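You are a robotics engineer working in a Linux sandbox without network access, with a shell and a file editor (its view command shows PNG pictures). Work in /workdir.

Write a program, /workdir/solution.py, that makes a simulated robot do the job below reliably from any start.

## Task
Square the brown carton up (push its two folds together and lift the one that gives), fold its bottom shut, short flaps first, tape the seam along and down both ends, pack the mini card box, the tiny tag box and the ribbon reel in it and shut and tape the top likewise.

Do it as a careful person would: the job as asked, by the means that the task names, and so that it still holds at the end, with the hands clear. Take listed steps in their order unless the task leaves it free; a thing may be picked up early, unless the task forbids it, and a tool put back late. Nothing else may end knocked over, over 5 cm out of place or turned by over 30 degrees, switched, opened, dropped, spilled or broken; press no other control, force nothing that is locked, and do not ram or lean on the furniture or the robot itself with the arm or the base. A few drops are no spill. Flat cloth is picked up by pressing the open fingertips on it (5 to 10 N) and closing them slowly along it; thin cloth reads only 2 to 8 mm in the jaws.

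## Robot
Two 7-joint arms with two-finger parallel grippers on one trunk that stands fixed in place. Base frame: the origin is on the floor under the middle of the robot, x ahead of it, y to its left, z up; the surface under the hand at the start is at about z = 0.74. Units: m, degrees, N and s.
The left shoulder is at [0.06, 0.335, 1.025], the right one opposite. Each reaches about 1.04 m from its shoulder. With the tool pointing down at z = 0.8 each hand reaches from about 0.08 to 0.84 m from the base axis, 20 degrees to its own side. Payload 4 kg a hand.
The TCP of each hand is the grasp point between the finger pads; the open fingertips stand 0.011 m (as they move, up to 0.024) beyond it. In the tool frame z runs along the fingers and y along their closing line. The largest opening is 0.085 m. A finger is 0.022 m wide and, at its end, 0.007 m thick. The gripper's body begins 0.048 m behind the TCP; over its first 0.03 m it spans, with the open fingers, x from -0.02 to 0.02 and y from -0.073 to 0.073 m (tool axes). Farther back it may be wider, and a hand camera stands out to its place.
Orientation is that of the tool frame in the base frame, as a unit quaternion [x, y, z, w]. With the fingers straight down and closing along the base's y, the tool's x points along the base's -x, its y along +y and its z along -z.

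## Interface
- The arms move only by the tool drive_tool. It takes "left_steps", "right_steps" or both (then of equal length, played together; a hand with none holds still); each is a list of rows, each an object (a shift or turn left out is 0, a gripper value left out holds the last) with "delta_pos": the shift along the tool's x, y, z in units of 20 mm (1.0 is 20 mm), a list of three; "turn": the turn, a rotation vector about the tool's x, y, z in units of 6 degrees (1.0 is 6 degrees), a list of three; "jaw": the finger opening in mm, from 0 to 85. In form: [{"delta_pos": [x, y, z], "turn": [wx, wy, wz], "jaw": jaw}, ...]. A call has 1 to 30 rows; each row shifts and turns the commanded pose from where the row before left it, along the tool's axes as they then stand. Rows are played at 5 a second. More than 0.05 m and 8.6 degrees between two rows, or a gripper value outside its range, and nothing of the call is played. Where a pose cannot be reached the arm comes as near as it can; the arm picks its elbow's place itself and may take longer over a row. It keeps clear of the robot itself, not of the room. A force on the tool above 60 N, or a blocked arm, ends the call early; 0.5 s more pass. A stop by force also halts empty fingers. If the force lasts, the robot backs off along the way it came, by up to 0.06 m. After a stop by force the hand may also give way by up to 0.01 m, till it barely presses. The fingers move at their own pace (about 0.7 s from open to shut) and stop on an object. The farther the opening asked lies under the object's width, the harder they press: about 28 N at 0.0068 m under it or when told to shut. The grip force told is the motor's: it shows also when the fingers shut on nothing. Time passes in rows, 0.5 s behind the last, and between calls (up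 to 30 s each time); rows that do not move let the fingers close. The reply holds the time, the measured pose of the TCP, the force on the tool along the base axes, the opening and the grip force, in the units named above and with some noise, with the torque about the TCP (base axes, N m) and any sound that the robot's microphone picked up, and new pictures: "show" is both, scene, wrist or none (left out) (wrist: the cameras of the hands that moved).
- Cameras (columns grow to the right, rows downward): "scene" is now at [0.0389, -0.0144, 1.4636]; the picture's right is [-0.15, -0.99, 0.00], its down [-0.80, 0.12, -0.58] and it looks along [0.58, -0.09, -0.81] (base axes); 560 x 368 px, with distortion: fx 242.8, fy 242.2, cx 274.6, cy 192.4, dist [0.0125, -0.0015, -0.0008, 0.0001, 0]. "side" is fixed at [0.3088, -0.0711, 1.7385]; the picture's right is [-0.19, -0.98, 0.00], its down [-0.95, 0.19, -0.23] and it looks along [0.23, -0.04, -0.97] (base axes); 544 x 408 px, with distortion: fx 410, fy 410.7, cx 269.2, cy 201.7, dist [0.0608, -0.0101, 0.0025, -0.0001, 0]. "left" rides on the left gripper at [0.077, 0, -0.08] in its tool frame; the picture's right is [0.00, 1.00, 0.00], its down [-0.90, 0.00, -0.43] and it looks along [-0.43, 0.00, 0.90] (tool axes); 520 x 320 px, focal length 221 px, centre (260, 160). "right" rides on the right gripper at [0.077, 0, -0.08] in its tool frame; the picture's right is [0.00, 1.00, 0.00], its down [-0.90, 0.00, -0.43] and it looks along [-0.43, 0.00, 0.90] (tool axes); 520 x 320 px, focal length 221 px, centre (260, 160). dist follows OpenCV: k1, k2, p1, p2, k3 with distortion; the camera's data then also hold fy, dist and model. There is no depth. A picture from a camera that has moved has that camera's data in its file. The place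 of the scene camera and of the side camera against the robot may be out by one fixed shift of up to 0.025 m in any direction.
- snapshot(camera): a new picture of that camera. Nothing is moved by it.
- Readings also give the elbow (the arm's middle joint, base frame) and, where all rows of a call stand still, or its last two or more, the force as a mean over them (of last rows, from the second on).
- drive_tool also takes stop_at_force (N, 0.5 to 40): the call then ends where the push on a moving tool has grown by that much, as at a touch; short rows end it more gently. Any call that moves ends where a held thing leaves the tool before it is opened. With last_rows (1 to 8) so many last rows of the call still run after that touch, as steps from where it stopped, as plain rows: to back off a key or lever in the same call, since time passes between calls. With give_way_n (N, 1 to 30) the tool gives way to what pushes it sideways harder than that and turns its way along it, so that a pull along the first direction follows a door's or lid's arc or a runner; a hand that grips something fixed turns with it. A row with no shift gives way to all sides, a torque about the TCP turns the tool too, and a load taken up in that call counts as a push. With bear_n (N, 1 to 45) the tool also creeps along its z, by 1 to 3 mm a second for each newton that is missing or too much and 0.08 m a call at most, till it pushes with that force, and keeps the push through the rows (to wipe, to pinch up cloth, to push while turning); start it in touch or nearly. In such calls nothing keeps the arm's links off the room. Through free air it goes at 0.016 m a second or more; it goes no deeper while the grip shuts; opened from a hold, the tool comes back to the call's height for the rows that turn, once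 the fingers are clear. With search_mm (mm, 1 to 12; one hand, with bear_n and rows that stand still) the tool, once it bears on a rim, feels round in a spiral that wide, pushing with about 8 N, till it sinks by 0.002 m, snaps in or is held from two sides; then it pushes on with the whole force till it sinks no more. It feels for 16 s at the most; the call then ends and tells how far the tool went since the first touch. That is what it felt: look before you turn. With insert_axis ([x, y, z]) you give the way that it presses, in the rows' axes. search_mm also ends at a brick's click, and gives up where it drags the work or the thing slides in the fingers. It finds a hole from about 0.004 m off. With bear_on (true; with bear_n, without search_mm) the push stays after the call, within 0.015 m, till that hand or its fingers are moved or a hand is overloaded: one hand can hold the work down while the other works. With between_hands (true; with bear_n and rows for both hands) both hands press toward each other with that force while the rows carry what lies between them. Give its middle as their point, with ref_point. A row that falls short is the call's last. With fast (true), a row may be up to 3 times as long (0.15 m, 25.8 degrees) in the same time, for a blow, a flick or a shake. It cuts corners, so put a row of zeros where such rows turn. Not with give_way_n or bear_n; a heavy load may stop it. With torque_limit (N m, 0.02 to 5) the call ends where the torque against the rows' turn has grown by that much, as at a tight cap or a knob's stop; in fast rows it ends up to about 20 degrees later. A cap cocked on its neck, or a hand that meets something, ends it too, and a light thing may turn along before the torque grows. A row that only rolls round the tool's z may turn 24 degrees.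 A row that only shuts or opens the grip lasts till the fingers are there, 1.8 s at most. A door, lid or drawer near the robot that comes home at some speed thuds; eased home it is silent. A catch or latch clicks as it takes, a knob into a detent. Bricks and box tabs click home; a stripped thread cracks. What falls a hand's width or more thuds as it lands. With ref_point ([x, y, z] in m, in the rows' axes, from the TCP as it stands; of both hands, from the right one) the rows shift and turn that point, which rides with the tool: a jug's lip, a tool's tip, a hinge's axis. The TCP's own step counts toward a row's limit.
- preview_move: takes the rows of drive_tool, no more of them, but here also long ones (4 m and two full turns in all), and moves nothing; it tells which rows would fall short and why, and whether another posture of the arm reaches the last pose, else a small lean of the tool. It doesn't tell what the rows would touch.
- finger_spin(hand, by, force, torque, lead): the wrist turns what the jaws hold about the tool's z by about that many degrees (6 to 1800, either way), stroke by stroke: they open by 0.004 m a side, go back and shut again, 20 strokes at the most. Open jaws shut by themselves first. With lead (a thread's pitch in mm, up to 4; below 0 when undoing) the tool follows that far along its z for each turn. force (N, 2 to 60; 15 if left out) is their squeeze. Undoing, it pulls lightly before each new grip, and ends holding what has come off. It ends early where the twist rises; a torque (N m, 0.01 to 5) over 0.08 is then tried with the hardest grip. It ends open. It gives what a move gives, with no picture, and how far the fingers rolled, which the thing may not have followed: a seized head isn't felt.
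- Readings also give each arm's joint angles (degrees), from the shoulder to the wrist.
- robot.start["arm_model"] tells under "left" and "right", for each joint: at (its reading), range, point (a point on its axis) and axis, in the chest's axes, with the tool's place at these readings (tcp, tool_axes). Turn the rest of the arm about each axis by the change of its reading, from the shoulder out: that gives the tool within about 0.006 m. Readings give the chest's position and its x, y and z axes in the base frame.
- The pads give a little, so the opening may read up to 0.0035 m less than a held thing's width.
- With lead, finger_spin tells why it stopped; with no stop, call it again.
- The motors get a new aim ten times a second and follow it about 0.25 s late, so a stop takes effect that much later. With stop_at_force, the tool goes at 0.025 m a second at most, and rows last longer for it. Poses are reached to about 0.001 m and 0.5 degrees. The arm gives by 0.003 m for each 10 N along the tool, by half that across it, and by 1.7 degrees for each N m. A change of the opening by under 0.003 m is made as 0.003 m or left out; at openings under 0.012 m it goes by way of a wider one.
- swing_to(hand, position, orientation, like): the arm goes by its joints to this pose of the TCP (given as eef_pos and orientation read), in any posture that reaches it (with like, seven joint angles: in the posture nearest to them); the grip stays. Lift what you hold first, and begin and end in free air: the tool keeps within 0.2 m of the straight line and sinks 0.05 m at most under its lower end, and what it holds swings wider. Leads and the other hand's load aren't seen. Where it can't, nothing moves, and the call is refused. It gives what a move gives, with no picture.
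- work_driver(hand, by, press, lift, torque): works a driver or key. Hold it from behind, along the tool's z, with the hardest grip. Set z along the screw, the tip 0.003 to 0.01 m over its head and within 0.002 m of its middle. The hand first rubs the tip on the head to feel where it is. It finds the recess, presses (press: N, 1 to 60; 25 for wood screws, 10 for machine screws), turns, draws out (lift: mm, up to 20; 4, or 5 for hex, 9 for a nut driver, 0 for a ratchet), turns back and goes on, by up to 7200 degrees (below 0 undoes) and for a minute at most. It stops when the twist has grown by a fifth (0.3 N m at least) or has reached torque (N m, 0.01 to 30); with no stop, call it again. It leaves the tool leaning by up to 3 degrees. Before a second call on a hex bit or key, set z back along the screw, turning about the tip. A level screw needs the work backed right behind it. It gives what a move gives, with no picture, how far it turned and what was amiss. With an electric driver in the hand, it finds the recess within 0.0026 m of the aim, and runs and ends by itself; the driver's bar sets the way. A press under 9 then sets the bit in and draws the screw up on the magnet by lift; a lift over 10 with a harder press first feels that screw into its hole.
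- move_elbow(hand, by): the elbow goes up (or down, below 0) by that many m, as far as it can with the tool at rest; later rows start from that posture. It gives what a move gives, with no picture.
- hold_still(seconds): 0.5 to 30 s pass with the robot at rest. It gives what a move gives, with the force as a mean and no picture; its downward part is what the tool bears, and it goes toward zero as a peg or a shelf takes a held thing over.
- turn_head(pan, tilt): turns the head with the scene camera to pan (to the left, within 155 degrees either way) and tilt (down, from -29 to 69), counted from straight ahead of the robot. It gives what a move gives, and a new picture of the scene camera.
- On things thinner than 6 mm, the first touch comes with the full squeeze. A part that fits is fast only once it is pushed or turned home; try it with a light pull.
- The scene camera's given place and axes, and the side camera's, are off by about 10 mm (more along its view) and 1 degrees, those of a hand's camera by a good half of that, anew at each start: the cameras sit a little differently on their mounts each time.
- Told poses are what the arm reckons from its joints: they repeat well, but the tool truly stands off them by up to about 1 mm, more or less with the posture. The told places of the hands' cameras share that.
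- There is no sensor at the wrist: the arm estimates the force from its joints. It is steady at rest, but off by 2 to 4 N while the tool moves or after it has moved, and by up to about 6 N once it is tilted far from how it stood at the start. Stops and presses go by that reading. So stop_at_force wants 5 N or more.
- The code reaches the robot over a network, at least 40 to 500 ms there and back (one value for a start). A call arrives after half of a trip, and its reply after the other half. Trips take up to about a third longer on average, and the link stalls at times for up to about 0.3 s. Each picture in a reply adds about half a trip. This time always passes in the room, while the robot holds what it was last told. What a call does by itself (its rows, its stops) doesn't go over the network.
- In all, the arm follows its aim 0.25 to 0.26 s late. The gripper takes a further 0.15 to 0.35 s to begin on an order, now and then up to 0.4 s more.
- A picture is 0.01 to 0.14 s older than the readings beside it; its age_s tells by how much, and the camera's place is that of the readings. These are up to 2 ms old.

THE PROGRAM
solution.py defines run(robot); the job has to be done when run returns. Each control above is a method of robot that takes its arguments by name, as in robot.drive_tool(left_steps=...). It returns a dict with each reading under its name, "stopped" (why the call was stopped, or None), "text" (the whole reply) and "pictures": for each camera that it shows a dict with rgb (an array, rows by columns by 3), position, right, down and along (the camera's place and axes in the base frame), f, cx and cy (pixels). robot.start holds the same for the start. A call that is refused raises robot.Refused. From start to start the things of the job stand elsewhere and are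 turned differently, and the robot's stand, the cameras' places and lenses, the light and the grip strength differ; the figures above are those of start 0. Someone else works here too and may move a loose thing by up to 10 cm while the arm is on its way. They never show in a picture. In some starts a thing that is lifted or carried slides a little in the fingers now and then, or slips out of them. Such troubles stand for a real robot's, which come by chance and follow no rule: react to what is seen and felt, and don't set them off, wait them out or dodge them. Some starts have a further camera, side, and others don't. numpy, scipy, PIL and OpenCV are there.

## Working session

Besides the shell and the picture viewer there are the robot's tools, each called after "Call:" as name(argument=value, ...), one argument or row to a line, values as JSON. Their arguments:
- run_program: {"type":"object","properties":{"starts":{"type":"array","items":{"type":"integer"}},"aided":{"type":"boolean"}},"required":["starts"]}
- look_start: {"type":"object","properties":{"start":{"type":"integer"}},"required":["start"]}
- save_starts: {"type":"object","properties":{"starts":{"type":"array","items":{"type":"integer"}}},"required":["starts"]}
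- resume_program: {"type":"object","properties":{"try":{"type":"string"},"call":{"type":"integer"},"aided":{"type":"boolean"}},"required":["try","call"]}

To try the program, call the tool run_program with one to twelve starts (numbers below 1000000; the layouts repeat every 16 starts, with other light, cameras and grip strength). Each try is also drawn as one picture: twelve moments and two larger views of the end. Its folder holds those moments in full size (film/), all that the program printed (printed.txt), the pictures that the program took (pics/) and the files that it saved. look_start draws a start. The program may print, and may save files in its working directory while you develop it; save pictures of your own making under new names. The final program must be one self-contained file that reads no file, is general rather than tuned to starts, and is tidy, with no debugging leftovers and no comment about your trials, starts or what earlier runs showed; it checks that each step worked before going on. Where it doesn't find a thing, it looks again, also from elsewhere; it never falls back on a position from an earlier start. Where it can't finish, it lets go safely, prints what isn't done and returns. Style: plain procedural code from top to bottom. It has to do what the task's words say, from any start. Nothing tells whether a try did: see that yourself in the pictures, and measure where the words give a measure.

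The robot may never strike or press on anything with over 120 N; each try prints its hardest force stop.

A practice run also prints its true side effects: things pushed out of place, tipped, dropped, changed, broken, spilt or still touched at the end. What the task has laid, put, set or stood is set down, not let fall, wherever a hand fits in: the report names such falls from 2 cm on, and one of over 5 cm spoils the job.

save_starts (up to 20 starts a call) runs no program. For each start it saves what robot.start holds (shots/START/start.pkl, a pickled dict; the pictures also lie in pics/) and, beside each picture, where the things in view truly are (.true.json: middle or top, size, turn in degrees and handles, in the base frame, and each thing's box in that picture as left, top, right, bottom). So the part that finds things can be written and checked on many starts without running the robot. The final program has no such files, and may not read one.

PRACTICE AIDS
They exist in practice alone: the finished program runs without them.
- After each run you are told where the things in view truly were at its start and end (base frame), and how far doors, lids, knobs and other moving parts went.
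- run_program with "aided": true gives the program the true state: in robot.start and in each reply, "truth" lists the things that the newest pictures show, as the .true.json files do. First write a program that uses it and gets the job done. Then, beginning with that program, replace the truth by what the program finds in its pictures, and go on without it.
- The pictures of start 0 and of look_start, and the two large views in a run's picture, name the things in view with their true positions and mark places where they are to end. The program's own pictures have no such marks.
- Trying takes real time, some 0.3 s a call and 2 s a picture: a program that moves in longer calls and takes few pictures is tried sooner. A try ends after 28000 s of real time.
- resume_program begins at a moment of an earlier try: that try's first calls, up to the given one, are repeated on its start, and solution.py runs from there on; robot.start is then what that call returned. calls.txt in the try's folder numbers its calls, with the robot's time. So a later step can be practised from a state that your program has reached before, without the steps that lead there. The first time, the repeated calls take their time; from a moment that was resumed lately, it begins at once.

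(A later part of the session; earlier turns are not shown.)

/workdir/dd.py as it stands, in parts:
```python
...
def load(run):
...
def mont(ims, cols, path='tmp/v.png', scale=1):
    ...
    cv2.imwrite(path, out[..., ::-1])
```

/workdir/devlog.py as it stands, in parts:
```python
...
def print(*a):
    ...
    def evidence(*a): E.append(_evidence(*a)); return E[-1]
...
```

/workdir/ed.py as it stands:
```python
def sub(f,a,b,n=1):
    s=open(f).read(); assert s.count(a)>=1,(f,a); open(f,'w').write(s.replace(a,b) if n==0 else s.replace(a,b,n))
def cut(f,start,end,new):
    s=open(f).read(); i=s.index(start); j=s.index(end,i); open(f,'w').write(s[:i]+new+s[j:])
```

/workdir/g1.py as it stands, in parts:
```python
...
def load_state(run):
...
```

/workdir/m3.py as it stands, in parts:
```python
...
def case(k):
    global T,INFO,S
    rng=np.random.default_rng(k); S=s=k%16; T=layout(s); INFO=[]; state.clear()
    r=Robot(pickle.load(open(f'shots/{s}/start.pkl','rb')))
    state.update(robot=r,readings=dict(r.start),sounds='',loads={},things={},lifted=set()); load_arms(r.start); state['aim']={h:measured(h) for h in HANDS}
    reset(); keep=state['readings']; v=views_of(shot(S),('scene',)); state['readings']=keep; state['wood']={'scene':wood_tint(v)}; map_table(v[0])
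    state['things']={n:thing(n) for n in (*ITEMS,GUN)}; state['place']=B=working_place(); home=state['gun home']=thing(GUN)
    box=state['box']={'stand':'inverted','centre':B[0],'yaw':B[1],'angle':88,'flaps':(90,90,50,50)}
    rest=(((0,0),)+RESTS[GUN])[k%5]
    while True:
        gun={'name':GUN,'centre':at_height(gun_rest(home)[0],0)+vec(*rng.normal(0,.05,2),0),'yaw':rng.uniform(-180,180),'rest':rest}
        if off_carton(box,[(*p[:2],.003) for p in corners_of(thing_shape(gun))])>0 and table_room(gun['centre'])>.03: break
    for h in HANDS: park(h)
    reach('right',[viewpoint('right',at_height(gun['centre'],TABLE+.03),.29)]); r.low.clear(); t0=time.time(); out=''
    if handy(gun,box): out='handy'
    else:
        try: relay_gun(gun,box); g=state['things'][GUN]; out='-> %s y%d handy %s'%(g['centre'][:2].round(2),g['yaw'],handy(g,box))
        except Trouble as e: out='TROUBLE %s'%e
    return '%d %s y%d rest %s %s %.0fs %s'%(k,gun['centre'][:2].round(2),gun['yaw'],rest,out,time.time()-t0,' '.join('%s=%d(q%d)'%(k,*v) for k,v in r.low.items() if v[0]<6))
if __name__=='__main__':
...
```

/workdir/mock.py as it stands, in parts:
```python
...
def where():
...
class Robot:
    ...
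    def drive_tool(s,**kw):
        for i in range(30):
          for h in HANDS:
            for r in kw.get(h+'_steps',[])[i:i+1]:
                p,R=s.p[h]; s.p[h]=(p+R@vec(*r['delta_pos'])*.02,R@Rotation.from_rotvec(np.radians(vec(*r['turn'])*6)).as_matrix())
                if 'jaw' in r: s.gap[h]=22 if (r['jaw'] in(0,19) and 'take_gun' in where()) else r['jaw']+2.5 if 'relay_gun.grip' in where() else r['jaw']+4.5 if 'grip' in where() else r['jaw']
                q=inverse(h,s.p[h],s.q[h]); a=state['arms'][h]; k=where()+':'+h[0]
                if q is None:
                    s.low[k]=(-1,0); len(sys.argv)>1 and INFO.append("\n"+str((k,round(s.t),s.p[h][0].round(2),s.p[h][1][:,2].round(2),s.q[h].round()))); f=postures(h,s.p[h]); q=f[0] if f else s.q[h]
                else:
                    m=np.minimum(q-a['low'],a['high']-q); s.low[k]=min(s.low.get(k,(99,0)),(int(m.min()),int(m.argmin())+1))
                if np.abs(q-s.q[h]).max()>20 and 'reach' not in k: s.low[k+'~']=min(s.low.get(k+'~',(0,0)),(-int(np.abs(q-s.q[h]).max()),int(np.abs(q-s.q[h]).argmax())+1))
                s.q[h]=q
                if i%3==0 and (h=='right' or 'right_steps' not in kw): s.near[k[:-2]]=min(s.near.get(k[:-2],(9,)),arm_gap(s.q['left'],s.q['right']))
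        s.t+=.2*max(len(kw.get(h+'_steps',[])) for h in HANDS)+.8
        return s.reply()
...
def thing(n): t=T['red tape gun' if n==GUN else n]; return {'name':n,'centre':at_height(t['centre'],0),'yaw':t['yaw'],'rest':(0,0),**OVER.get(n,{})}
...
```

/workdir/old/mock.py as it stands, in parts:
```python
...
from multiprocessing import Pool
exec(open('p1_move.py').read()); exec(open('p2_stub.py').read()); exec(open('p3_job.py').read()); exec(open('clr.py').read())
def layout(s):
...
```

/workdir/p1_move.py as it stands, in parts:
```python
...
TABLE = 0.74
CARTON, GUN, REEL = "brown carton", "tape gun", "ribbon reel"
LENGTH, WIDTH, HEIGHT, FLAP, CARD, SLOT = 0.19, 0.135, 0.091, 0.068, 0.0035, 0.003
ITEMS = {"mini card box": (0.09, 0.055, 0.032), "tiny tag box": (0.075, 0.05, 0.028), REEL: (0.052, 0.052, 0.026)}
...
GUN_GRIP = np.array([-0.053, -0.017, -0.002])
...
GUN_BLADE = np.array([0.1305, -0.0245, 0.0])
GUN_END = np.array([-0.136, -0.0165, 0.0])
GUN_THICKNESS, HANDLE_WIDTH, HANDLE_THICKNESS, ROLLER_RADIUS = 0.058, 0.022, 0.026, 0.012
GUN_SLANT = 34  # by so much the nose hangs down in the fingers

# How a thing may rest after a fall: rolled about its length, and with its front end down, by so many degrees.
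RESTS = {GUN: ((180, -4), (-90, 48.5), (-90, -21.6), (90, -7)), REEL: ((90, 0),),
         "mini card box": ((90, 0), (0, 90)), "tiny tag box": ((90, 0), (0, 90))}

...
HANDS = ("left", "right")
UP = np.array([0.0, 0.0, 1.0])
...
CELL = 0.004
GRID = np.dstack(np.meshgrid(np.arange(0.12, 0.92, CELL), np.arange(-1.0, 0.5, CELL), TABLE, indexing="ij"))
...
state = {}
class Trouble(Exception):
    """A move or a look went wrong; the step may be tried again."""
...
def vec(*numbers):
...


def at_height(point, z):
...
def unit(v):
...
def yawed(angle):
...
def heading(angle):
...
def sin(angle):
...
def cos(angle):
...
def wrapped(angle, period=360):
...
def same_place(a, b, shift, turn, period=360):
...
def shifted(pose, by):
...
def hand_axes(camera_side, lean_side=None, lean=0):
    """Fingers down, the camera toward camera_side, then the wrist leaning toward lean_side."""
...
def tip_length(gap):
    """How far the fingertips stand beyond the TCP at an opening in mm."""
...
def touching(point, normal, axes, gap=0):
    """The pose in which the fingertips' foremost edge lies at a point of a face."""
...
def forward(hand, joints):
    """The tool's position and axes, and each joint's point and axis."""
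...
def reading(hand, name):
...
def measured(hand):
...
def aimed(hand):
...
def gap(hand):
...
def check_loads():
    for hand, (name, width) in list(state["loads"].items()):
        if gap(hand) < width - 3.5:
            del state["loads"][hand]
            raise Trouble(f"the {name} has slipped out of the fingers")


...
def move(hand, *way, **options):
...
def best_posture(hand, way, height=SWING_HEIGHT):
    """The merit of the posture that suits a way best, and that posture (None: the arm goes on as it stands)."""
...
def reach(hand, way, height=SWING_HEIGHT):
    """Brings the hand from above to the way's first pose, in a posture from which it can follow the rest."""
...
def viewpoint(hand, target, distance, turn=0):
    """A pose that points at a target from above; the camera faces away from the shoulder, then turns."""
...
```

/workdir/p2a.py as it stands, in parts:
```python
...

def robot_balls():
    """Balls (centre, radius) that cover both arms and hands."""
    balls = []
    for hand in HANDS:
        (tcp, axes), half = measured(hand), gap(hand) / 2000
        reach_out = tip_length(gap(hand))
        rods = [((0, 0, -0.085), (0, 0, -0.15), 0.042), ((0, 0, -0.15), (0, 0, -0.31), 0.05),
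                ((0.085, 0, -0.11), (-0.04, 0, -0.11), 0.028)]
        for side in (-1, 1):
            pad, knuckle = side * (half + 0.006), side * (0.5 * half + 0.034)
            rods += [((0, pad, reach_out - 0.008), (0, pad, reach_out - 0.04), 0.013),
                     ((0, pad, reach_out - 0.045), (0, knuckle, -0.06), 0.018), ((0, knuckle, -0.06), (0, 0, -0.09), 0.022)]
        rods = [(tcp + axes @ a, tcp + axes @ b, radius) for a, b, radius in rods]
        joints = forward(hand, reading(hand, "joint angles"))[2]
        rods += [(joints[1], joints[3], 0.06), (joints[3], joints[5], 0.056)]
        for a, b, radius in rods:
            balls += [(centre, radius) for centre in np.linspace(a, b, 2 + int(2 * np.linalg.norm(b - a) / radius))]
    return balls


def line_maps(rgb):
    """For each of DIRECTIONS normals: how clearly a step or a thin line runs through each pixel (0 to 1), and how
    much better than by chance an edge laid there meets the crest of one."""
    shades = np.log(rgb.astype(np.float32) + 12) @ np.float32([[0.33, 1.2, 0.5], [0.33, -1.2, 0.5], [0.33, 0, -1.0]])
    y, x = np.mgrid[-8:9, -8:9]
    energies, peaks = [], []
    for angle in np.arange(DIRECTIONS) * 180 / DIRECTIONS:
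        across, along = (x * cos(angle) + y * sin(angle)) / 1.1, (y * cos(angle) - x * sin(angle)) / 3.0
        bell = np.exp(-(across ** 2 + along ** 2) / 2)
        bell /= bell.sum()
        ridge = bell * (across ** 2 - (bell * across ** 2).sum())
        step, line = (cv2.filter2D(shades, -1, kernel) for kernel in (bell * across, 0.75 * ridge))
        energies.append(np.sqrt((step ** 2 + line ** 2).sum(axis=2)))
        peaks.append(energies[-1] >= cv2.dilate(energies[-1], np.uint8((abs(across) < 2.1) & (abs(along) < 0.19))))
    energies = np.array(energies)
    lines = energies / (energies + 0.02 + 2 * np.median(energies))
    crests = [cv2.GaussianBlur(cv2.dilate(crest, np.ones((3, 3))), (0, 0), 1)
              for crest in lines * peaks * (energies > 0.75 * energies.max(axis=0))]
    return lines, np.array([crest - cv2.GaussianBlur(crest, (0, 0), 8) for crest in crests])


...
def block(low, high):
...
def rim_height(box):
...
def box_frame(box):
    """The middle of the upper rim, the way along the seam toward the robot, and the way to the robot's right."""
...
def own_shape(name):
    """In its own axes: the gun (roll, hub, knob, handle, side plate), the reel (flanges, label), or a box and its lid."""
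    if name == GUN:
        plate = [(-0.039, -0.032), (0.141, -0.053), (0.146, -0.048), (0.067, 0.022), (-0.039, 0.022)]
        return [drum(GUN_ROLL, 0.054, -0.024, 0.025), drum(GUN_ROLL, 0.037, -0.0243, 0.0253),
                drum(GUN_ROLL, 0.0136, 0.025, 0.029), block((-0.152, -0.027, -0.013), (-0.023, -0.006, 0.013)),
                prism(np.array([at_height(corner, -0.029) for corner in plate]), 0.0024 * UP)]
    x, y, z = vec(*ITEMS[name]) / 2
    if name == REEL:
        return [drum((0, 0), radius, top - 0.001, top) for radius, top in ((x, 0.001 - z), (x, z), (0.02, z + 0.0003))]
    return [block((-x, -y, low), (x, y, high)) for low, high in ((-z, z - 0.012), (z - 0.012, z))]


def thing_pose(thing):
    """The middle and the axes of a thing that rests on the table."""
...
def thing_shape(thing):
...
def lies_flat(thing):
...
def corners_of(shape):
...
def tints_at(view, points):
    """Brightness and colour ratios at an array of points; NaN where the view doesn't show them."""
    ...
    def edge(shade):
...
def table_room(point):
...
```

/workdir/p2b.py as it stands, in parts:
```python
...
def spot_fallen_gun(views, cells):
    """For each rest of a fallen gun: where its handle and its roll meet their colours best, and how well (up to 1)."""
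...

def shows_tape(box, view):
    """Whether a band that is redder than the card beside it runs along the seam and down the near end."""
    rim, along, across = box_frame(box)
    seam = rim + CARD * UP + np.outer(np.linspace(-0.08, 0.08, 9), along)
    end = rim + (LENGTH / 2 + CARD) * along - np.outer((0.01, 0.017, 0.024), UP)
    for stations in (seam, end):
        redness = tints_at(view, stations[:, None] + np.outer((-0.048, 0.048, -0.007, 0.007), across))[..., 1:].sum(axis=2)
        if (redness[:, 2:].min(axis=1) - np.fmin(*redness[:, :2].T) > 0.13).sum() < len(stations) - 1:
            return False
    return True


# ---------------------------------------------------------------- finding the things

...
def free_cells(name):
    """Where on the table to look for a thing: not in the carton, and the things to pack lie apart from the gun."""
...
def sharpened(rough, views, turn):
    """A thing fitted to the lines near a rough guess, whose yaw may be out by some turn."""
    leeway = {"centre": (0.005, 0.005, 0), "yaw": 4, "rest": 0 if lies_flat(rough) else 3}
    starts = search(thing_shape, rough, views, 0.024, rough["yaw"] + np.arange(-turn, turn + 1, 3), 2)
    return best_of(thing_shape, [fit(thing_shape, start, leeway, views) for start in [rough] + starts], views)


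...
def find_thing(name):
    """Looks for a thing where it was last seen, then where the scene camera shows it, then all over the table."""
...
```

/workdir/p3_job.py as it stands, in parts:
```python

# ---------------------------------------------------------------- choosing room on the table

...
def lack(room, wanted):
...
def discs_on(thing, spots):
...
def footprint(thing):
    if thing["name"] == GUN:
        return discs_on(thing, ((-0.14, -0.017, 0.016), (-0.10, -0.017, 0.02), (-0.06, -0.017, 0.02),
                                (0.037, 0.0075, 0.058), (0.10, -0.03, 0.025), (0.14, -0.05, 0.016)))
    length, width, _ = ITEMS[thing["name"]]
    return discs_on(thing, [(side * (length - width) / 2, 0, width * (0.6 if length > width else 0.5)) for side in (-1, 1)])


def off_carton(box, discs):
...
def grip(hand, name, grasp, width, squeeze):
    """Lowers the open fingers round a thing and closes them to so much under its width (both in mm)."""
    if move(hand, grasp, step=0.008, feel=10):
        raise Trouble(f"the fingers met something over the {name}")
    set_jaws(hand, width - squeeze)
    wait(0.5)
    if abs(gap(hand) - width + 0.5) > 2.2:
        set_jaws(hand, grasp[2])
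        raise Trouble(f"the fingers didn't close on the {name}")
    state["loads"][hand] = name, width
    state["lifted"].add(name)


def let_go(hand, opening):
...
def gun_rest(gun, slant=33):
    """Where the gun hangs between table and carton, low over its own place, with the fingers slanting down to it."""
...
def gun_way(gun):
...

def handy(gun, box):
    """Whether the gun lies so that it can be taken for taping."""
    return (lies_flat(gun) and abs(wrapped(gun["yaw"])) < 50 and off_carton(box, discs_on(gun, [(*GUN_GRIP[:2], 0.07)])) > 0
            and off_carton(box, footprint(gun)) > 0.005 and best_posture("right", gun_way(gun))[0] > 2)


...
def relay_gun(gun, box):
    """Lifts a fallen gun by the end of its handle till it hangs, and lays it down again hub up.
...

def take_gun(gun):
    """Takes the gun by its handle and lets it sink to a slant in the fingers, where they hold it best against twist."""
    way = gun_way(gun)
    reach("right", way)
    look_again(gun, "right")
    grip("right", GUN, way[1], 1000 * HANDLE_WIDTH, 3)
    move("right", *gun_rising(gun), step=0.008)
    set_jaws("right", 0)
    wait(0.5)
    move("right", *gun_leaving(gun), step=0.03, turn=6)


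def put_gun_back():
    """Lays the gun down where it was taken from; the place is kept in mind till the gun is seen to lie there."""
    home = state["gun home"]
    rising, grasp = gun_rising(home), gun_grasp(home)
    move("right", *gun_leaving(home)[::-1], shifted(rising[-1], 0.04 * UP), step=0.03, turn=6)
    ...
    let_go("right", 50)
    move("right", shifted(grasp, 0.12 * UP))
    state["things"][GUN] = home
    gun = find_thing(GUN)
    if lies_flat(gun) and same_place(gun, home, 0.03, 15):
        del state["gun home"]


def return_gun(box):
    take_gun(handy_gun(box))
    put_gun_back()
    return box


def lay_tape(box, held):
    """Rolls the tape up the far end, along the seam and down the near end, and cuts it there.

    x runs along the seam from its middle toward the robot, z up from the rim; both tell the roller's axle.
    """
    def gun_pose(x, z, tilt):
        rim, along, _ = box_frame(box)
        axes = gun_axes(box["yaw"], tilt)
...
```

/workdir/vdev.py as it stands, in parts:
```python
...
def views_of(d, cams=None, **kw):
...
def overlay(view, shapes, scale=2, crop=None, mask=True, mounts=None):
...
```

View /workdir/tmp/v.png

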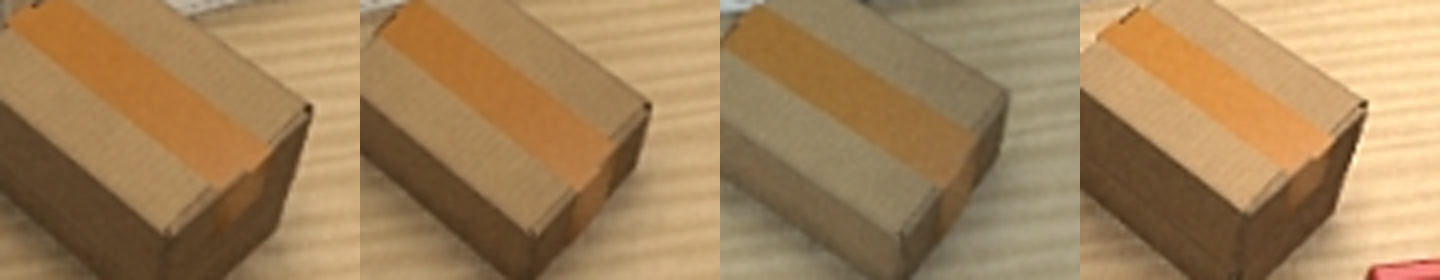

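```bash
cd /workdir; cat > g7.py <<'E'
import pickle,numpy as np
np.set_printoptions(precision=2,suppress=True,linewidth=200)
O=pickle.load(open('tmp/tape.pkl','rb'))
for w in (1,1.3,1.6):
  for mode in ('min','mean'):
    def f(T,k):
        r=T@(w,1,1); return np.sort(r[:,2:].min(1)-(np.fmin(*r[:,:2].T) if mode=='min' else r[:,:2].mean(1)))[k]
    A=np.array([(f(o['T'][0],1),f(o['T'][1][:3],1)) for o in O]); t=np.array([o['taped'] for o in O])
    print(w,mode,'taped min',np.sort(A[t],0)[:3].T.ravel(),'untaped max',np.sort(A[~t],0)[-3:].T.ravel())
E
python3 g7.py
cat > g8.py <<'E'
from g1 import *
I=[]
run='052_start4'; load_state(run)
for d in [d for d in load(run) if d['tag']=='gun' and d['call'] in(202,216,222)]:
    vs=views_of(d,('scene','right')); tr=d['truth']['red tape gun']; print(d['call'],[v['camera'] for v in vs],tr['centre'],tr['yaw'],tr['tilt'],tr['handles'])
    for g in spot_fallen_gun(vs,free_cells(GUN)):
        t=sharpened(g,vs,15); print('  ',g['rest'],'m%.2f'%g['match'],g['centre'][:2].round(3),g['yaw'],'->',t['centre'][:2].round(3),round(t['yaw']),np.round(evidence(thing_shape(t),vs)))
    t={'name':GUN,'centre':at_height(tr['centre'],0),'yaw':tr['yaw'],'rest':(-90,48.5)}; print('   true',np.round(evidence(thing_shape(t),vs)), free_cells(GUN)[tuple(np.round((t['centre']-GRID[0,0])[:2]/CELL).astype(int))])
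    I+=[overlay(v,[thing_shape(t)],1.2) for v in vs]
mont(I[:4],2)
E
OMP_NUM_THREADS=1 python3 g8.py
```

```text
1 min taped min [0.25 0.25 0.25 0.14 0.27 0.27] untaped max [-0.03  0.02  0.05  0.09  0.09  0.1 ]
1 mean taped min [ 0.23  0.23  0.23 -0.03  0.25  0.25] untaped max [-0.12 -0.09 -0.09  0.05  0.07  0.07]
1.3 min taped min [0.23 0.24 0.24 0.16 0.34 0.34] untaped max [-0.03  0.02  0.08  0.09  0.1   0.11]
1.3 mean taped min [ 0.21  0.22  0.22 -0.09  0.3   0.32] untaped max [-0.13 -0.1  -0.1   0.05  0.05  0.07]
1.6 min taped min [0.2  0.21 0.21 0.19 0.32 0.34] untaped max [-0.02  0.02  0.09  0.1   0.11  0.13]
1.6 mean taped min [ 0.19  0.19  0.19 -0.15  0.3   0.32] untaped max [-0.15 -0.11 -0.11  0.06  0.06  0.08]
202 ['scene', 'right'] [0.713, -0.268, 0.819] -175.0 90 [[0.786, -0.262, 0.88]]
   (180, -4) m0.52 [ 0.728 -0.272] 205 -> [ 0.705 -0.255] 187 [ 27. 208.]
   (-90, 48.5) m0.64 [ 0.704 -0.276] 205 -> [ 0.704 -0.264] 192 [ 31. 266.]
   (-90, -21.6) m0.58 [ 0.728 -0.248] 190 -> [ 0.722 -0.265] 186 [ 40. 190.]
   (90, -7) m0.66 [ 0.708 -0.272] 190 -> [ 0.721 -0.265] 185 [ 59. 211.]
   true [ 31. 266.] True
216 ['right'] [0.739, -0.265, 0.809] -174.0 90 [[0.828, -0.255, 0.841]]
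   (180, -4) m0.77 [ 0.732 -0.284] 205 -> [ 0.738 -0.287] 190 [ 10. 143.]
   (-90, 48.5) m0.69 [ 0.712 -0.276] 195 -> [ 0.732 -0.265] 185 [ 42. 124.]
   (-90, -21.6) m0.90 [ 0.732 -0.268] 190 -> [ 0.741 -0.259] 189 [ 58. 167.]
   (90, -7) m0.77 [ 0.732 -0.252] 185 -> [ 0.739 -0.268] 184 [ 48. 136.]
   true [ 32. 121.] False
222 ['scene', 'right'] [0.739, -0.265, 0.809] -174.0 90 [[0.828, -0.255, 0.841]]
   (180, -4) m0.48 [ 0.732 -0.276] 205 -> [ 0.724 -0.252] 187 [ 26. 201.]
   (-90, 48.5) m0.54 [ 0.696 -0.248] 205 -> [ 0.719 -0.266] 186 [ 43. 261.]
   (-90, -21.6) m0.53 [ 0.728 -0.248] 190 -> [ 0.742 -0.263] 187 [ 53. 204.]
   (90, -7) m0.61 [ 0.724 -0.268] 190 -> [ 0.739 -0.262] 186 [ 59. 207.]
   true [ 17. 241.] False
```

View /workdir/tmp/v.png

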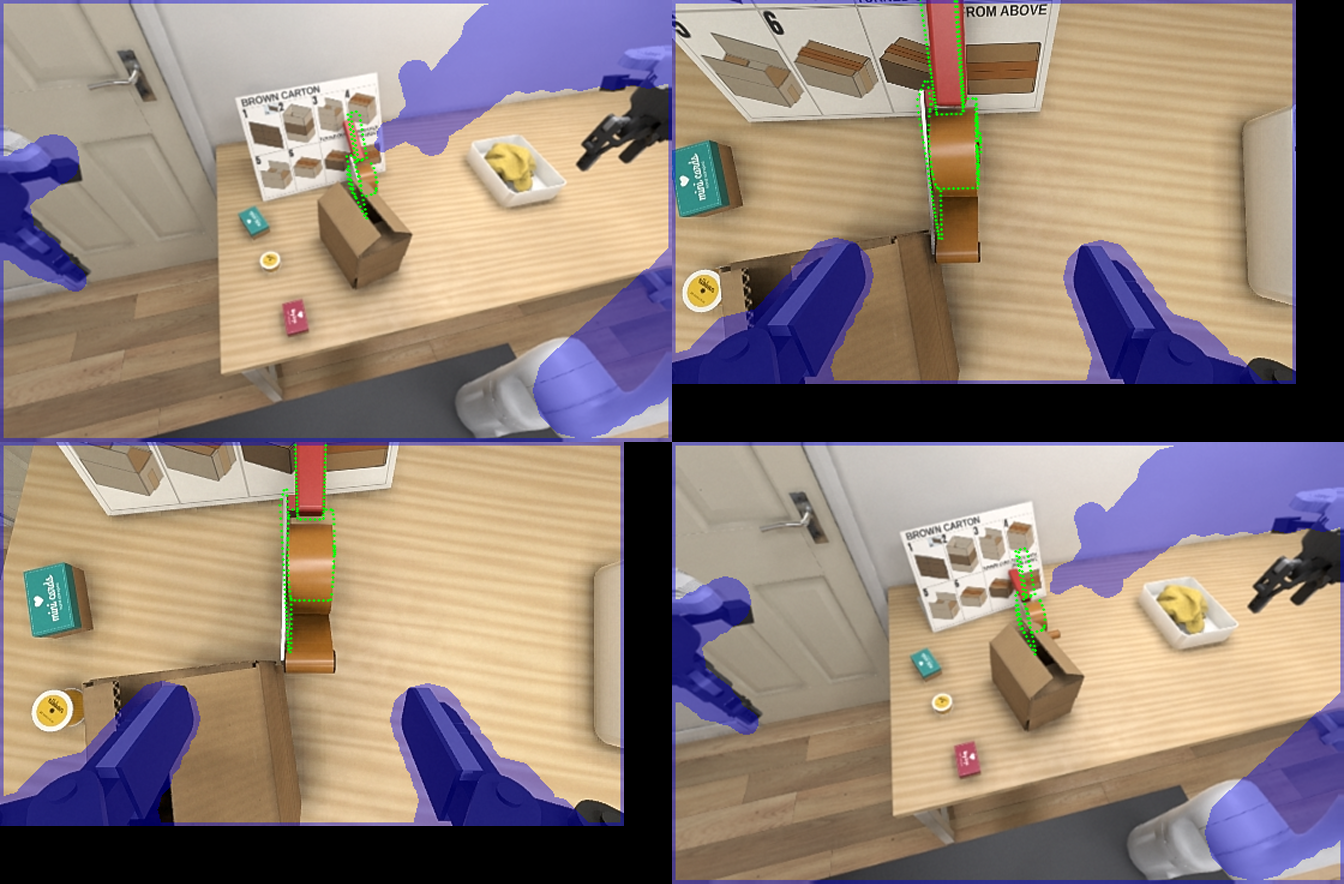

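```bash
cd /workdir; export OMP_NUM_THREADS=1 OPENBLAS_NUM_THREADS=1; python3 - <<'E'
from ed import *
sub('p1_move.py','''GUN_END = np.array([-0.136, -0.0165, 0.0])
GUN_THICKNESS, HANDLE_WIDTH, HANDLE_THICKNESS, ROLLER_RADIUS = 0.058, 0.022, 0.026, 0.012
''','''HANDLE_WIDTH, HANDLE_THICKNESS, ROLLER_RADIUS = 0.022, 0.034, 0.012
''')
sub('p1_move.py','''# How a thing may rest after a fall: rolled about its length, and with its front end down, by so many degrees.
RESTS = {GUN: ((180, -4), (-90, 48.5), (-90, -21.6), (90, -7)), REEL: ((90, 0),),
         "mini card box": ((90, 0), (0, 90)), "tiny tag box": ((90, 0), (0, 90))}''',
'''# How a thing may rest or lean after a fall: rolled about its length, and with its front end down, by so many degrees.
RESTS = {GUN: ((180, -4), (-90, 48.5), (-90, -21.6), (90, -7), (-90, 25), (-45, 0), (45, 0), (-45, 35), (-135, 35), (0, 35)),
         REEL: ((90, 0),), "mini card box": ((90, 0), (0, 90)), "tiny tag box": ((90, 0), (0, 90))}''')
sub('p1_move.py','if gap(hand) < width - 3.5:','if gap(hand) < width - 2:')
sub('p3_job.py','state["loads"][hand] = name, width','state["loads"][hand] = name, gap(hand)')
cut('p2a.py','def robot_balls():','def line_maps(','''def balls_along(rods):
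    return np.array([(*centre, radius) for a, b, radius in rods
                     for centre in np.linspace(a, b, 2 + int(2 * np.linalg.norm(np.subtract(b, a)) / radius))])


@functools.cache
def own_balls(opening):
    """Balls (x, y, z, radius) in the tool's axes that cover a hand: its body, wrist, camera and fingers."""
    half, tip = opening / 2000, tip_length(opening)
    rods = [((0, 0, -0.085), (0, 0, -0.15), 0.042), ((0, 0, -0.15), (0, 0, -0.31), 0.05),
            ((0.085, 0, -0.11), (-0.04, 0, -0.11), 0.028)]
    for side in (-1, 1):
        pad, knuckle = side * (half + 0.006), side * (0.5 * half + 0.034)
        rods += [((0, pad, tip - 0.008), (0, pad, tip - 0.04), 0.013),
                 ((0, pad, tip - 0.045), (0, knuckle, -0.06), 0.018), ((0, knuckle, -0.06), (0, 0, -0.09), 0.022)]
    return balls_along(rods)


def hand_balls(position, axes, opening=30):
    balls = own_balls(round(opening))
    return np.c_[position + balls[:, :3] @ axes.T, balls[:, 3]]


def robot_balls():
    balls = []
    for hand in HANDS:
        joints = forward(hand, reading(hand, "joint angles"))[2]
        balls += [*hand_balls(*measured(hand), gap(hand)), *balls_along([(joints[1], joints[3], 0.06), (joints[3], joints[5], 0.056)])]
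    return [(ball[:3], ball[3]) for ball in balls]


''')
sub('p2a.py','block((-0.152, -0.027, -0.013), (-0.023, -0.006, 0.013))','block((-0.152, -0.027, -0.015), (-0.023, -0.006, 0.015))')
cut('p2b.py','def shows_tape(box, view):','# ------','''def shows_tape(box, view):
    """Whether a band runs along the seam and down the near end that is redder than the card, or brighter where it glints."""
    rim, along, across = box_frame(box)
    seam = rim + CARD * UP + np.outer(np.linspace(-0.08, 0.08, 9), along)
    end = rim + (LENGTH / 2 + CARD) * along - np.outer((0.01, 0.017, 0.024), UP)
    for stations in (seam, end):
        glow = tints_at(view, stations[:, None] + np.outer((-0.048, 0.048, -0.007, 0.007), across)) @ (1.3, 1, 1)
        if (glow[:, 2:].min(axis=1) - np.fmin(*glow[:, :2].T) > 0.13).sum() < len(stations) - 1:
            return False
    return True


''')
sub('p2b.py','"rest": 0 if lies_flat(rough) else 3}','"rest": 0 if lies_flat(rough) else 6}')
cut('p3_job.py','''    if thing["name"] == GUN:
        return discs_on(thing, ((-0.14''','    length, width, _ = ITEMS[thing["name"]]','''    if thing["name"] == GUN:
        position, axes = thing_pose(thing)
        return [(*(position + axes @ (x, y, 0))[:2], radius) for x, y, radius in GUN_DISCS]
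''')
sub('p1_move.py','HANDLE_WIDTH, HANDLE_THICKNESS, ROLLER_RADIUS =','''GUN_DISCS = ((-0.14, -0.017, 0.016), (-0.10, -0.017, 0.02), (-0.06, -0.017, 0.02), (0.037, 0.0075, 0.058),
             (0.10, -0.03, 0.025), (0.14, -0.05, 0.016))  # x, y and radius; together they cover it
HANDLE_WIDTH, HANDLE_THICKNESS, ROLLER_RADIUS =''')
cut('p3_job.py','def handy(gun, box):','def take_gun(gun):','''def cramping(way, box):
    """How deep the hand would at most reach into the carton, or into the leaflet that stands behind the work."""
    balls = np.vstack([hand_balls(*pose) for pose in way])
    size = LENGTH / 2 + CARD, WIDTH / 2 + CARD, rim_height(box) + FLAP * cos(min(box["flaps"][2:])) - TABLE
    outside = np.abs((balls[:, :3] - at_height(box["centre"], TABLE)) @ yawed(box["yaw"])) - size
    behind = [table_room(ball[:3]) - ball[3] for ball in balls if ball[0] > 0.72 and ball[1] > -0.5 and ball[2] < TABLE + 0.2]
    return lack(min([(np.linalg.norm(outside.clip(0), axis=1) - balls[:, 3]).min(), *behind]), 0)


def handy(gun, box):
    """Whether the gun lies so that it can be taken for taping."""
    way = gun_way(gun)
    return (lies_flat(gun) and abs(wrapped(gun["yaw"])) < 50 and cramping(way[:5], box) == 0
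            and off_carton(box, footprint(gun)) > 0.01 and best_posture("right", way)[0] > 2)


def slid(gun, goal, share):
    """The gun on its way over the table to a goal; at first it hardly turns."""
    return {**gun, "centre": goal["centre"] + (gun["centre"] - goal["centre"]) * (1 - share) ** 2,
            "yaw": gun["yaw"] + (goal["yaw"] - gun["yaw"]) * share ** 2}


def sliding_goal(gun, box, turn):
    """The best place near its own to which the gun can be slid while it turns by an angle: its cost, and the gun there."""
    home = state.get("gun home", gun)

    def cost(goal):
        total = 0.15 * np.linalg.norm(goal["centre"] - home["centre"]) + lack(goal["centre"][0], 0.48) / 3
        for share in np.linspace(0.125, 1, 8):
            discs = footprint(slid(gun, goal, share))
            total += lack(off_carton(box, discs), 0.08 if share == 1 else 0.015)
            total += sum(lack(table_room(vec(x, y, 0)), radius - 0.03) for x, y, radius in discs) / 3
        return total + 0.0006 * lack(0, abs(wrapped(goal["yaw"] - np.clip(wrapped(home["yaw"]), -25, 25)))) + 0.0001 * abs(turn)

    places = [home["centre"]] + [vec(x, y, 0) for x in np.arange(0.44, 0.65, 0.05) for y in np.arange(-0.56, -0.35, 0.05)]
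    return min(((cost(goal), goal) for goal in ({**gun, "centre": place, "yaw": gun["yaw"] + turn} for place in places)),
               key=lambda option: option[0])


def first_in_reach(options):
    """Of some options (cost, way, ...), the cheapest whose way the right arm can follow, or None."""
    return next((option for option in sorted(options, key=lambda option: option[0]) if best_posture("right", option[1])[0] > 4), None)


def turn_gun(gun, box):
    """Slides a fallen gun by its handle to a roomy place; tells whether there was room and reach for that.

    If it is on edge, it is then tipped so that it comes to lie hub up; if it lies hub down, it is stood on edge.
    """
    (position, axes), roll = thing_pose(gun), gun["rest"][0]
    on_edge = abs(sin(roll)) > 0.7
    last_rest = vec(45 * np.sign(sin(roll)), gun["rest"][1] / 2) if on_edge else vec(0, 0) if cos(roll) > 0 else vec(-90, 48.5)
    tipping, width = wrapped(last_rest - gun["rest"]), 1000 * (HANDLE_THICKNESS if on_edge else HANDLE_WIDTH)

    def off_table(point, tool, *opening):
        return at_height(point, max(point[2], TABLE + 0.031 + 0.03 * abs(tool[2, 1]))), tool, *opening

    def grasp(x, sign, lean):
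        line = sign * axes[:, 2 if on_edge else 1]
        side = unit(np.cross(UP, line))
        fingers = np.cross(side, line) * cos(lean) + side * np.sign(side @ axes[:, 0]) * sin(lean)
        return off_table(position + axes @ (x, GUN_GRIP[1], 0), np.column_stack([np.cross(line, fingers), line, fingers]), width + 20)

    def way(goal, start):
        stations = [thing_pose(slid(gun, goal, share)) for share in np.linspace(0, 1, 13)]
        stations += [thing_pose({**goal, "rest": gun["rest"] + tipping * share}) for share in np.linspace(0.2, 1, 5)]
        carried = [off_table(there + turned @ axes.T @ (start[0] - position) + 0.003 * UP, turned @ axes.T @ start[1])
                   for there, turned in stations]
        return [shifted(start, -0.07 * start[1][:, 2]), start, *carried, shifted(carried[-1], -0.08 * carried[-1][1][:, 2])]

    places = (-0.11,) if on_edge and gun["rest"][1] > 35 else (-0.075, -0.11, -0.13)
    grasps = [grasp(*hold) for hold in itertools.product(places, (1, -1), (5, 28))]
    grasps = [start for start in grasps if cramping([start, shifted(start, -0.07 * start[1][:, 2])], box) < 0.003]
    straight = wrapped(np.clip(wrapped(state.get("gun home", gun)["yaw"]), -25, 25) - gun["yaw"])
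    goals = [sliding_goal(gun, box, turn) for turn in straight + np.arange(-360, 361, 30) if abs(turn) < 230 and grasps]
    ways = [(cost, way(goal, start), goal) for cost, goal in goals for start in grasps]
    best = first_in_reach([(cost + 3 * cramping(way, box), way, goal) for cost, way, goal in ways])
    if best:
        _, (above, start, *carried, away), state["things"][GUN] = best
        reach("right", best[1])
        grip("right", GUN, start, width, width)
        try:
            move("right", *carried, step=0.012, turn=5)
        finally:
            let_go("right", start[2])
        move("right", away, step=0.01)
    return bool(best)


def drag_gun(gun, box):
    """Draws the gun out of a corner, under the fingertips pressed on top of its roll."""
    roll, goal = corners_of(thing_shape(gun)[:1]), sliding_goal(gun, box, 0)[1]
    top = at_height(roll.mean(axis=0), roll[:, 2].max())

    def way(azimuth, lean):
        start = touching(top, UP, hand_axes(heading(azimuth), heading(azimuth), lean), 30)
        return [shifted(start, 0.07 * UP), start, shifted(start, goal["centre"] - gun["centre"])]

    ways = [(lean, way(azimuth, lean)) for azimuth in range(0, 360, 30) for lean in (-25, 0, 25)]
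    best = first_in_reach([(cramping(way, box) + 0.0001 * abs(lean), way) for lean, way in ways])
    if not best:
        raise Trouble("the tape gun lies out of reach")
    above, start, end = best[1]
    reach("right", best[1])
    move("right", shifted(start, -0.015 * UP), step=0.006, feel=7)
    pressed = aimed("right")[0] - start[0] - 0.004 * UP
    move("right", shifted(start, pressed), shifted(end, pressed), step=0.008)
    move("right", shifted(end, 0.07 * UP), step=0.015)
    state["things"][GUN] = goal


def handy_gun(box):
    """Finds the gun, and sets it right where it can't be taken as it lies."""
    for _ in range(6):
        gun = find_thing(GUN)
        if handy(gun, box):
            return gun
        if not turn_gun(gun, box):
            drag_gun(gun, box)
    raise Trouble("the tape gun doesn't come to lie as it should")


''')
sub('p3_job.py','''    grip("right", GUN, way[1], 1000 * HANDLE_WIDTH, 3)
''','''    grip("right", GUN, way[1], 1000 * HANDLE_WIDTH, 3)
    state.setdefault("gun home", gun)
''')
cut('p3_job.py','''    state["things"][GUN] = home
    gun = find_thing(GUN)''','def lay_tape(','''    state["things"][GUN] = home
    check_home(find_thing(GUN))


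def check_home(gun):
    if lies_flat(gun) and same_place(gun, state["gun home"], 0.03, 15):
        del state["gun home"]


def return_gun(box):
    gun = handy_gun(box)
    check_home(gun)
    if "gun home" in state:
        take_gun(gun)
        put_gun_back()
    return box


''')
s=open('m3.py').read()
s=s.replace('''    if handy(gun,box): out='handy'
    else:
        try: relay_gun(gun,box); g=state['things'][GUN]; out='-> %s y%d handy %s'%(g['centre'][:2].round(2),g['yaw'],handy(g,box))
        except Trouble as e: out='TROUBLE %s'%e
''','''    g=gun
    try:
        for _ in range(6):
            if handy(g,box): out+=' handy'+' home'*same_place(g,home,.03,15); break
            t=turn_gun(g,box); t or drag_gun(g,box); n=state['things'][GUN]
            if t: n={**n,'rest':(-90,48.5) if g['rest'][0]==180 else (0,0)}
            g=n; out+=' %s%s y%d'%('T' if t else 'DRAG',g['centre'][:2].round(2),g['yaw'])
            reach('right',[viewpoint('right',at_height(g['centre'],TABLE+.03),.29)])
        else: out+=' FAILED'
    except Trouble as e: out+=' TROUBLE %s'%e
''').replace("rest=(((0,0),)+RESTS[GUN])[k%5]","rest=(((0,0),(0,0))+RESTS[GUN])[k%6]").replace("at_height(gun_rest(home)[0],0)+vec(*rng.normal(0,.05,2),0)","vec(.48,-.40,0)+vec(*rng.normal(0,.08,2),0)")
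open('m3.py','w').write(s)
sub('mock.py',"r['jaw']+2.5 if 'relay_gun.grip' in where()","sys._getframe(4).f_locals['width'] if 'turn_gun.grip' in where()")
E
time python3 m3.py $(seq 0 17)
```

```text
multiprocessing.pool.RemoteTraceback: 
"""
Traceback (most recent call last):
  File "/workdir/m3.py", line 21, in case
    if handy(g,box): out+=' handy'+' home'*same_place(g,home,.03,15); break
                                   ~~~~~~~^~~~~~~~~~~~~~~~~~~~~~~~~~
TypeError: can't multiply sequence by non-int of type 'numpy.bool'
"""

The above exception was the direct cause of the following exception:

Traceback (most recent call last):
  File "/workdir/m3.py", line 30, in <module>
    for l in Pool(2).imap(case,[int(a) for a in args] or range(40)): print(l,flush=True)
             ~~~~~~~~~~~~^^^^^^^^^^^^^^^^^^^^^^^^^^^^^^^^^^^^^^^^^^
TypeError: can't multiply sequence by non-int of type 'numpy.bool'

real	0m3.773s
user	0m6.559s
sys	0m0.281s
```

```bash
cd /workdir && ls && wc -l p1_move.py p2a.py p2b.py p3_job.py devlog.py devdrop.py mock.py m3.py && cat mk.sh && cat m3.py && cat devdrop.py
```

```text
box.py
clr.py
dd.py
devarm.py
devdrop.py
devlog.py
devstage.py
devtruth.py
dry.py
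dv.py
e1.py
e2.py
e3.py
e4.py
e5.py
e6.py
e7.py
ed.py
flap.py
flip.py
g1.py
g2.py
g3.py
g4.py
g5.py
g6.py
g7.py
g8.py
gun0.py
gun1.py
k1.py
k10.py
k11.py
k2.py
k3.py
k4.py
k5.py
k6.py
k7.py
k8.py
k9.py
kin.py
lg.sh
lib0.py
log.txt
m2.py
m3.py
mk.sh
mk_all.sh
mock.py
mont.py
off.py
old
p1_move.py
p2_stub.py
p2a.py
p2b.py
p3_job.py
pics
probe.py
rs.py
runs
shots
solution.py
sq.py
st.py
start0
summ.py
t1.py
t10.py
t11.py
t12.py
t13.py
t14.py
t2.py
t3.py
t4.py
t5.py
t6.py
t7.py
t8.py
t9.py
tape.py
tape4.py
tmp
v1.py
v2.py
v3.py
v4.py
vdev.py
vt.py
x1.py
   422 p1_move.py
   402 p2a.py
   324 p2b.py
   865 p3_job.py
   150 devlog.py
    32 devdrop.py
    87 mock.py
    30 m3.py
  2312 total
#!/bin/bash
# usage: mk.sh file...  -> concatenates into solution.py
cat "$@" > /workdir/solution.py
import sys
args=sys.argv[1:]; sys.argv=sys.argv[:1]
src=open('mock.py').read().split("if __name__")[0]; exec(src)
def case(k):
    global T,INFO,S
    rng=np.random.default_rng(k); S=s=k%16; T=layout(s); INFO=[]; state.clear()
    r=Robot(pickle.load(open(f'shots/{s}/start.pkl','rb')))
    state.update(robot=r,readings=dict(r.start),sounds='',loads={},things={},lifted=set()); load_arms(r.start); state['aim']={h:measured(h) for h in HANDS}
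    reset(); keep=state['readings']; v=views_of(shot(S),('scene',)); state['readings']=keep; state['wood']={'scene':wood_tint(v)}; map_table(v[0])
    state['things']={n:thing(n) for n in (*ITEMS,GUN)}; state['place']=B=working_place(); home=state['gun home']=thing(GUN)
    box=state['box']={'stand':'inverted','centre':B[0],'yaw':B[1],'angle':88,'flaps':(90,90,50,50)}
    rest=(((0,0),(0,0))+RESTS[GUN])[k%6]
    while True:
        gun={'name':GUN,'centre':vec(.48,-.40,0)+vec(*rng.normal(0,.08,2),0),'yaw':rng.uniform(-180,180),'rest':rest}
        if off_carton(box,[(*p[:2],.003) for p in corners_of(thing_shape(gun))])>0 and table_room(gun['centre'])>.03: break
    for h in HANDS: park(h)
    reach('right',[viewpoint('right',at_height(gun['centre'],TABLE+.03),.29)]); r.low.clear(); t0=time.time(); out=''
    g=gun
    try:
        for _ in range(6):
            if handy(g,box): out+=' handy'+' home'*same_place(g,home,.03,15); break
            t=turn_gun(g,box); t or drag_gun(g,box); n=state['things'][GUN]
            if t: n={**n,'rest':(-90,48.5) if g['rest'][0]==180 else (0,0)}
            g=n; out+=' %s%s y%d'%('T' if t else 'DRAG',g['centre'][:2].round(2),g['yaw'])
            reach('right',[viewpoint('right',at_height(g['centre'],TABLE+.03),.29)])
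        else: out+=' FAILED'
    except Trouble as e: out+=' TROUBLE %s'%e
    return '%d %s y%d rest %s %s %.0fs %s'%(k,gun['centre'][:2].round(2),gun['yaw'],rest,out,time.time()-t0,' '.join('%s=%d(q%d)'%(k,*v) for k,v in r.low.items() if v[0]<6))
if __name__=='__main__':
    for l in Pool(2).imap(case,[int(a) for a in args] or range(40)): print(l,flush=True)


# ================= dev: forced drops
LAYOUTS = [[0.538, -0.52], [0.539, -0.456], [0.462, -0.389], [0.511, -0.479], [0.448, -0.507], [0.552, -0.499], [0.612, -0.534], [0.411, -0.478], [0.497, -0.329], [0.559, -0.508], [0.402, -0.506], [0.571, -0.515], [0.557, -0.462], [0.534, -0.513], [0.51, -0.546], [0.485, -0.491]]

_go2 = go; COUNT = {'left': 0, 'right': 0}
def layout(): return int(np.argmin(np.linalg.norm(np.array(LAYOUTS) - FIRST[0][:2], axis=1)))
FIRST = []
def go(ways, **kw):
    hand = list(ways)[0]
    if not FIRST: FIRST.append(vec(*TRUTH['red tape gun']['centre'])); print('>> layout', layout(), PLAN.get(layout()))
    long = np.linalg.norm(ways[hand][-1][0] - aimed(hand)[0]) > 0.08
    if len(ways) == 1 and hand in state['loads'] and long and kw.get('step', .04) >= .025 and 'withdraw' not in _where():
        COUNT[hand] += 1
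        share = PLAN.get(layout(), {}).get((hand[0], COUNT[hand]))
        if share is not None:
            way = ways[hand]
            rows = [between(a, b, (i + 1) / n) for a, b in zip([aimed(hand)] + way, way) for n in [rows_needed(a, b, kw.get('step', .04), kw.get('turn', 8))] for i in range(n)]
            n = max(1, int(share * len(rows))); name = state['loads'].pop(hand)[0]
            _go2({hand: rows[:n] + [(*r[:2], 85 if hand == 'left' else 45) for r in (rows + rows[-1:] * 2)[n:n + 2]]}, **kw)
            wait(1.5); snapshot('scene'); snapshot(hand); flush('drop')
            t = TRUTH['red tape gun' if name == GUN else name]
            print('>> DROP #%d' % state['calls'], _where(), share, aimed(hand)[0].round(3), '->', t['centre'], 'y%.0f t%.0f' % (t['yaw'], t.get('tilt', 0)))
            save_state()
            raise Trouble('forced drop')
    return _go2(ways, **kw)
_pack_things = pack_things
def pack_things():
    _pack_things()
    if PLAN.get(layout()): raise Trouble('end of the test')
PLAN = {0: {('r', 1): .5, ('l', 1): .45}, 1: {('r', 1): .9, ('l', 2): .5}, 2: {('r', 2): .25, ('l', 3): .5}, 4: {('r', 2): .55, ('l', 1): .65},
        5: {('r', 4): .3, ('l', 2): .3}, 6: {('r', 4): .7, ('l', 3): .35}, 8: {('r', 5): .1, ('l', 1): .9}, 9: {('r', 5): .55, ('l', 3): .65}}
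```

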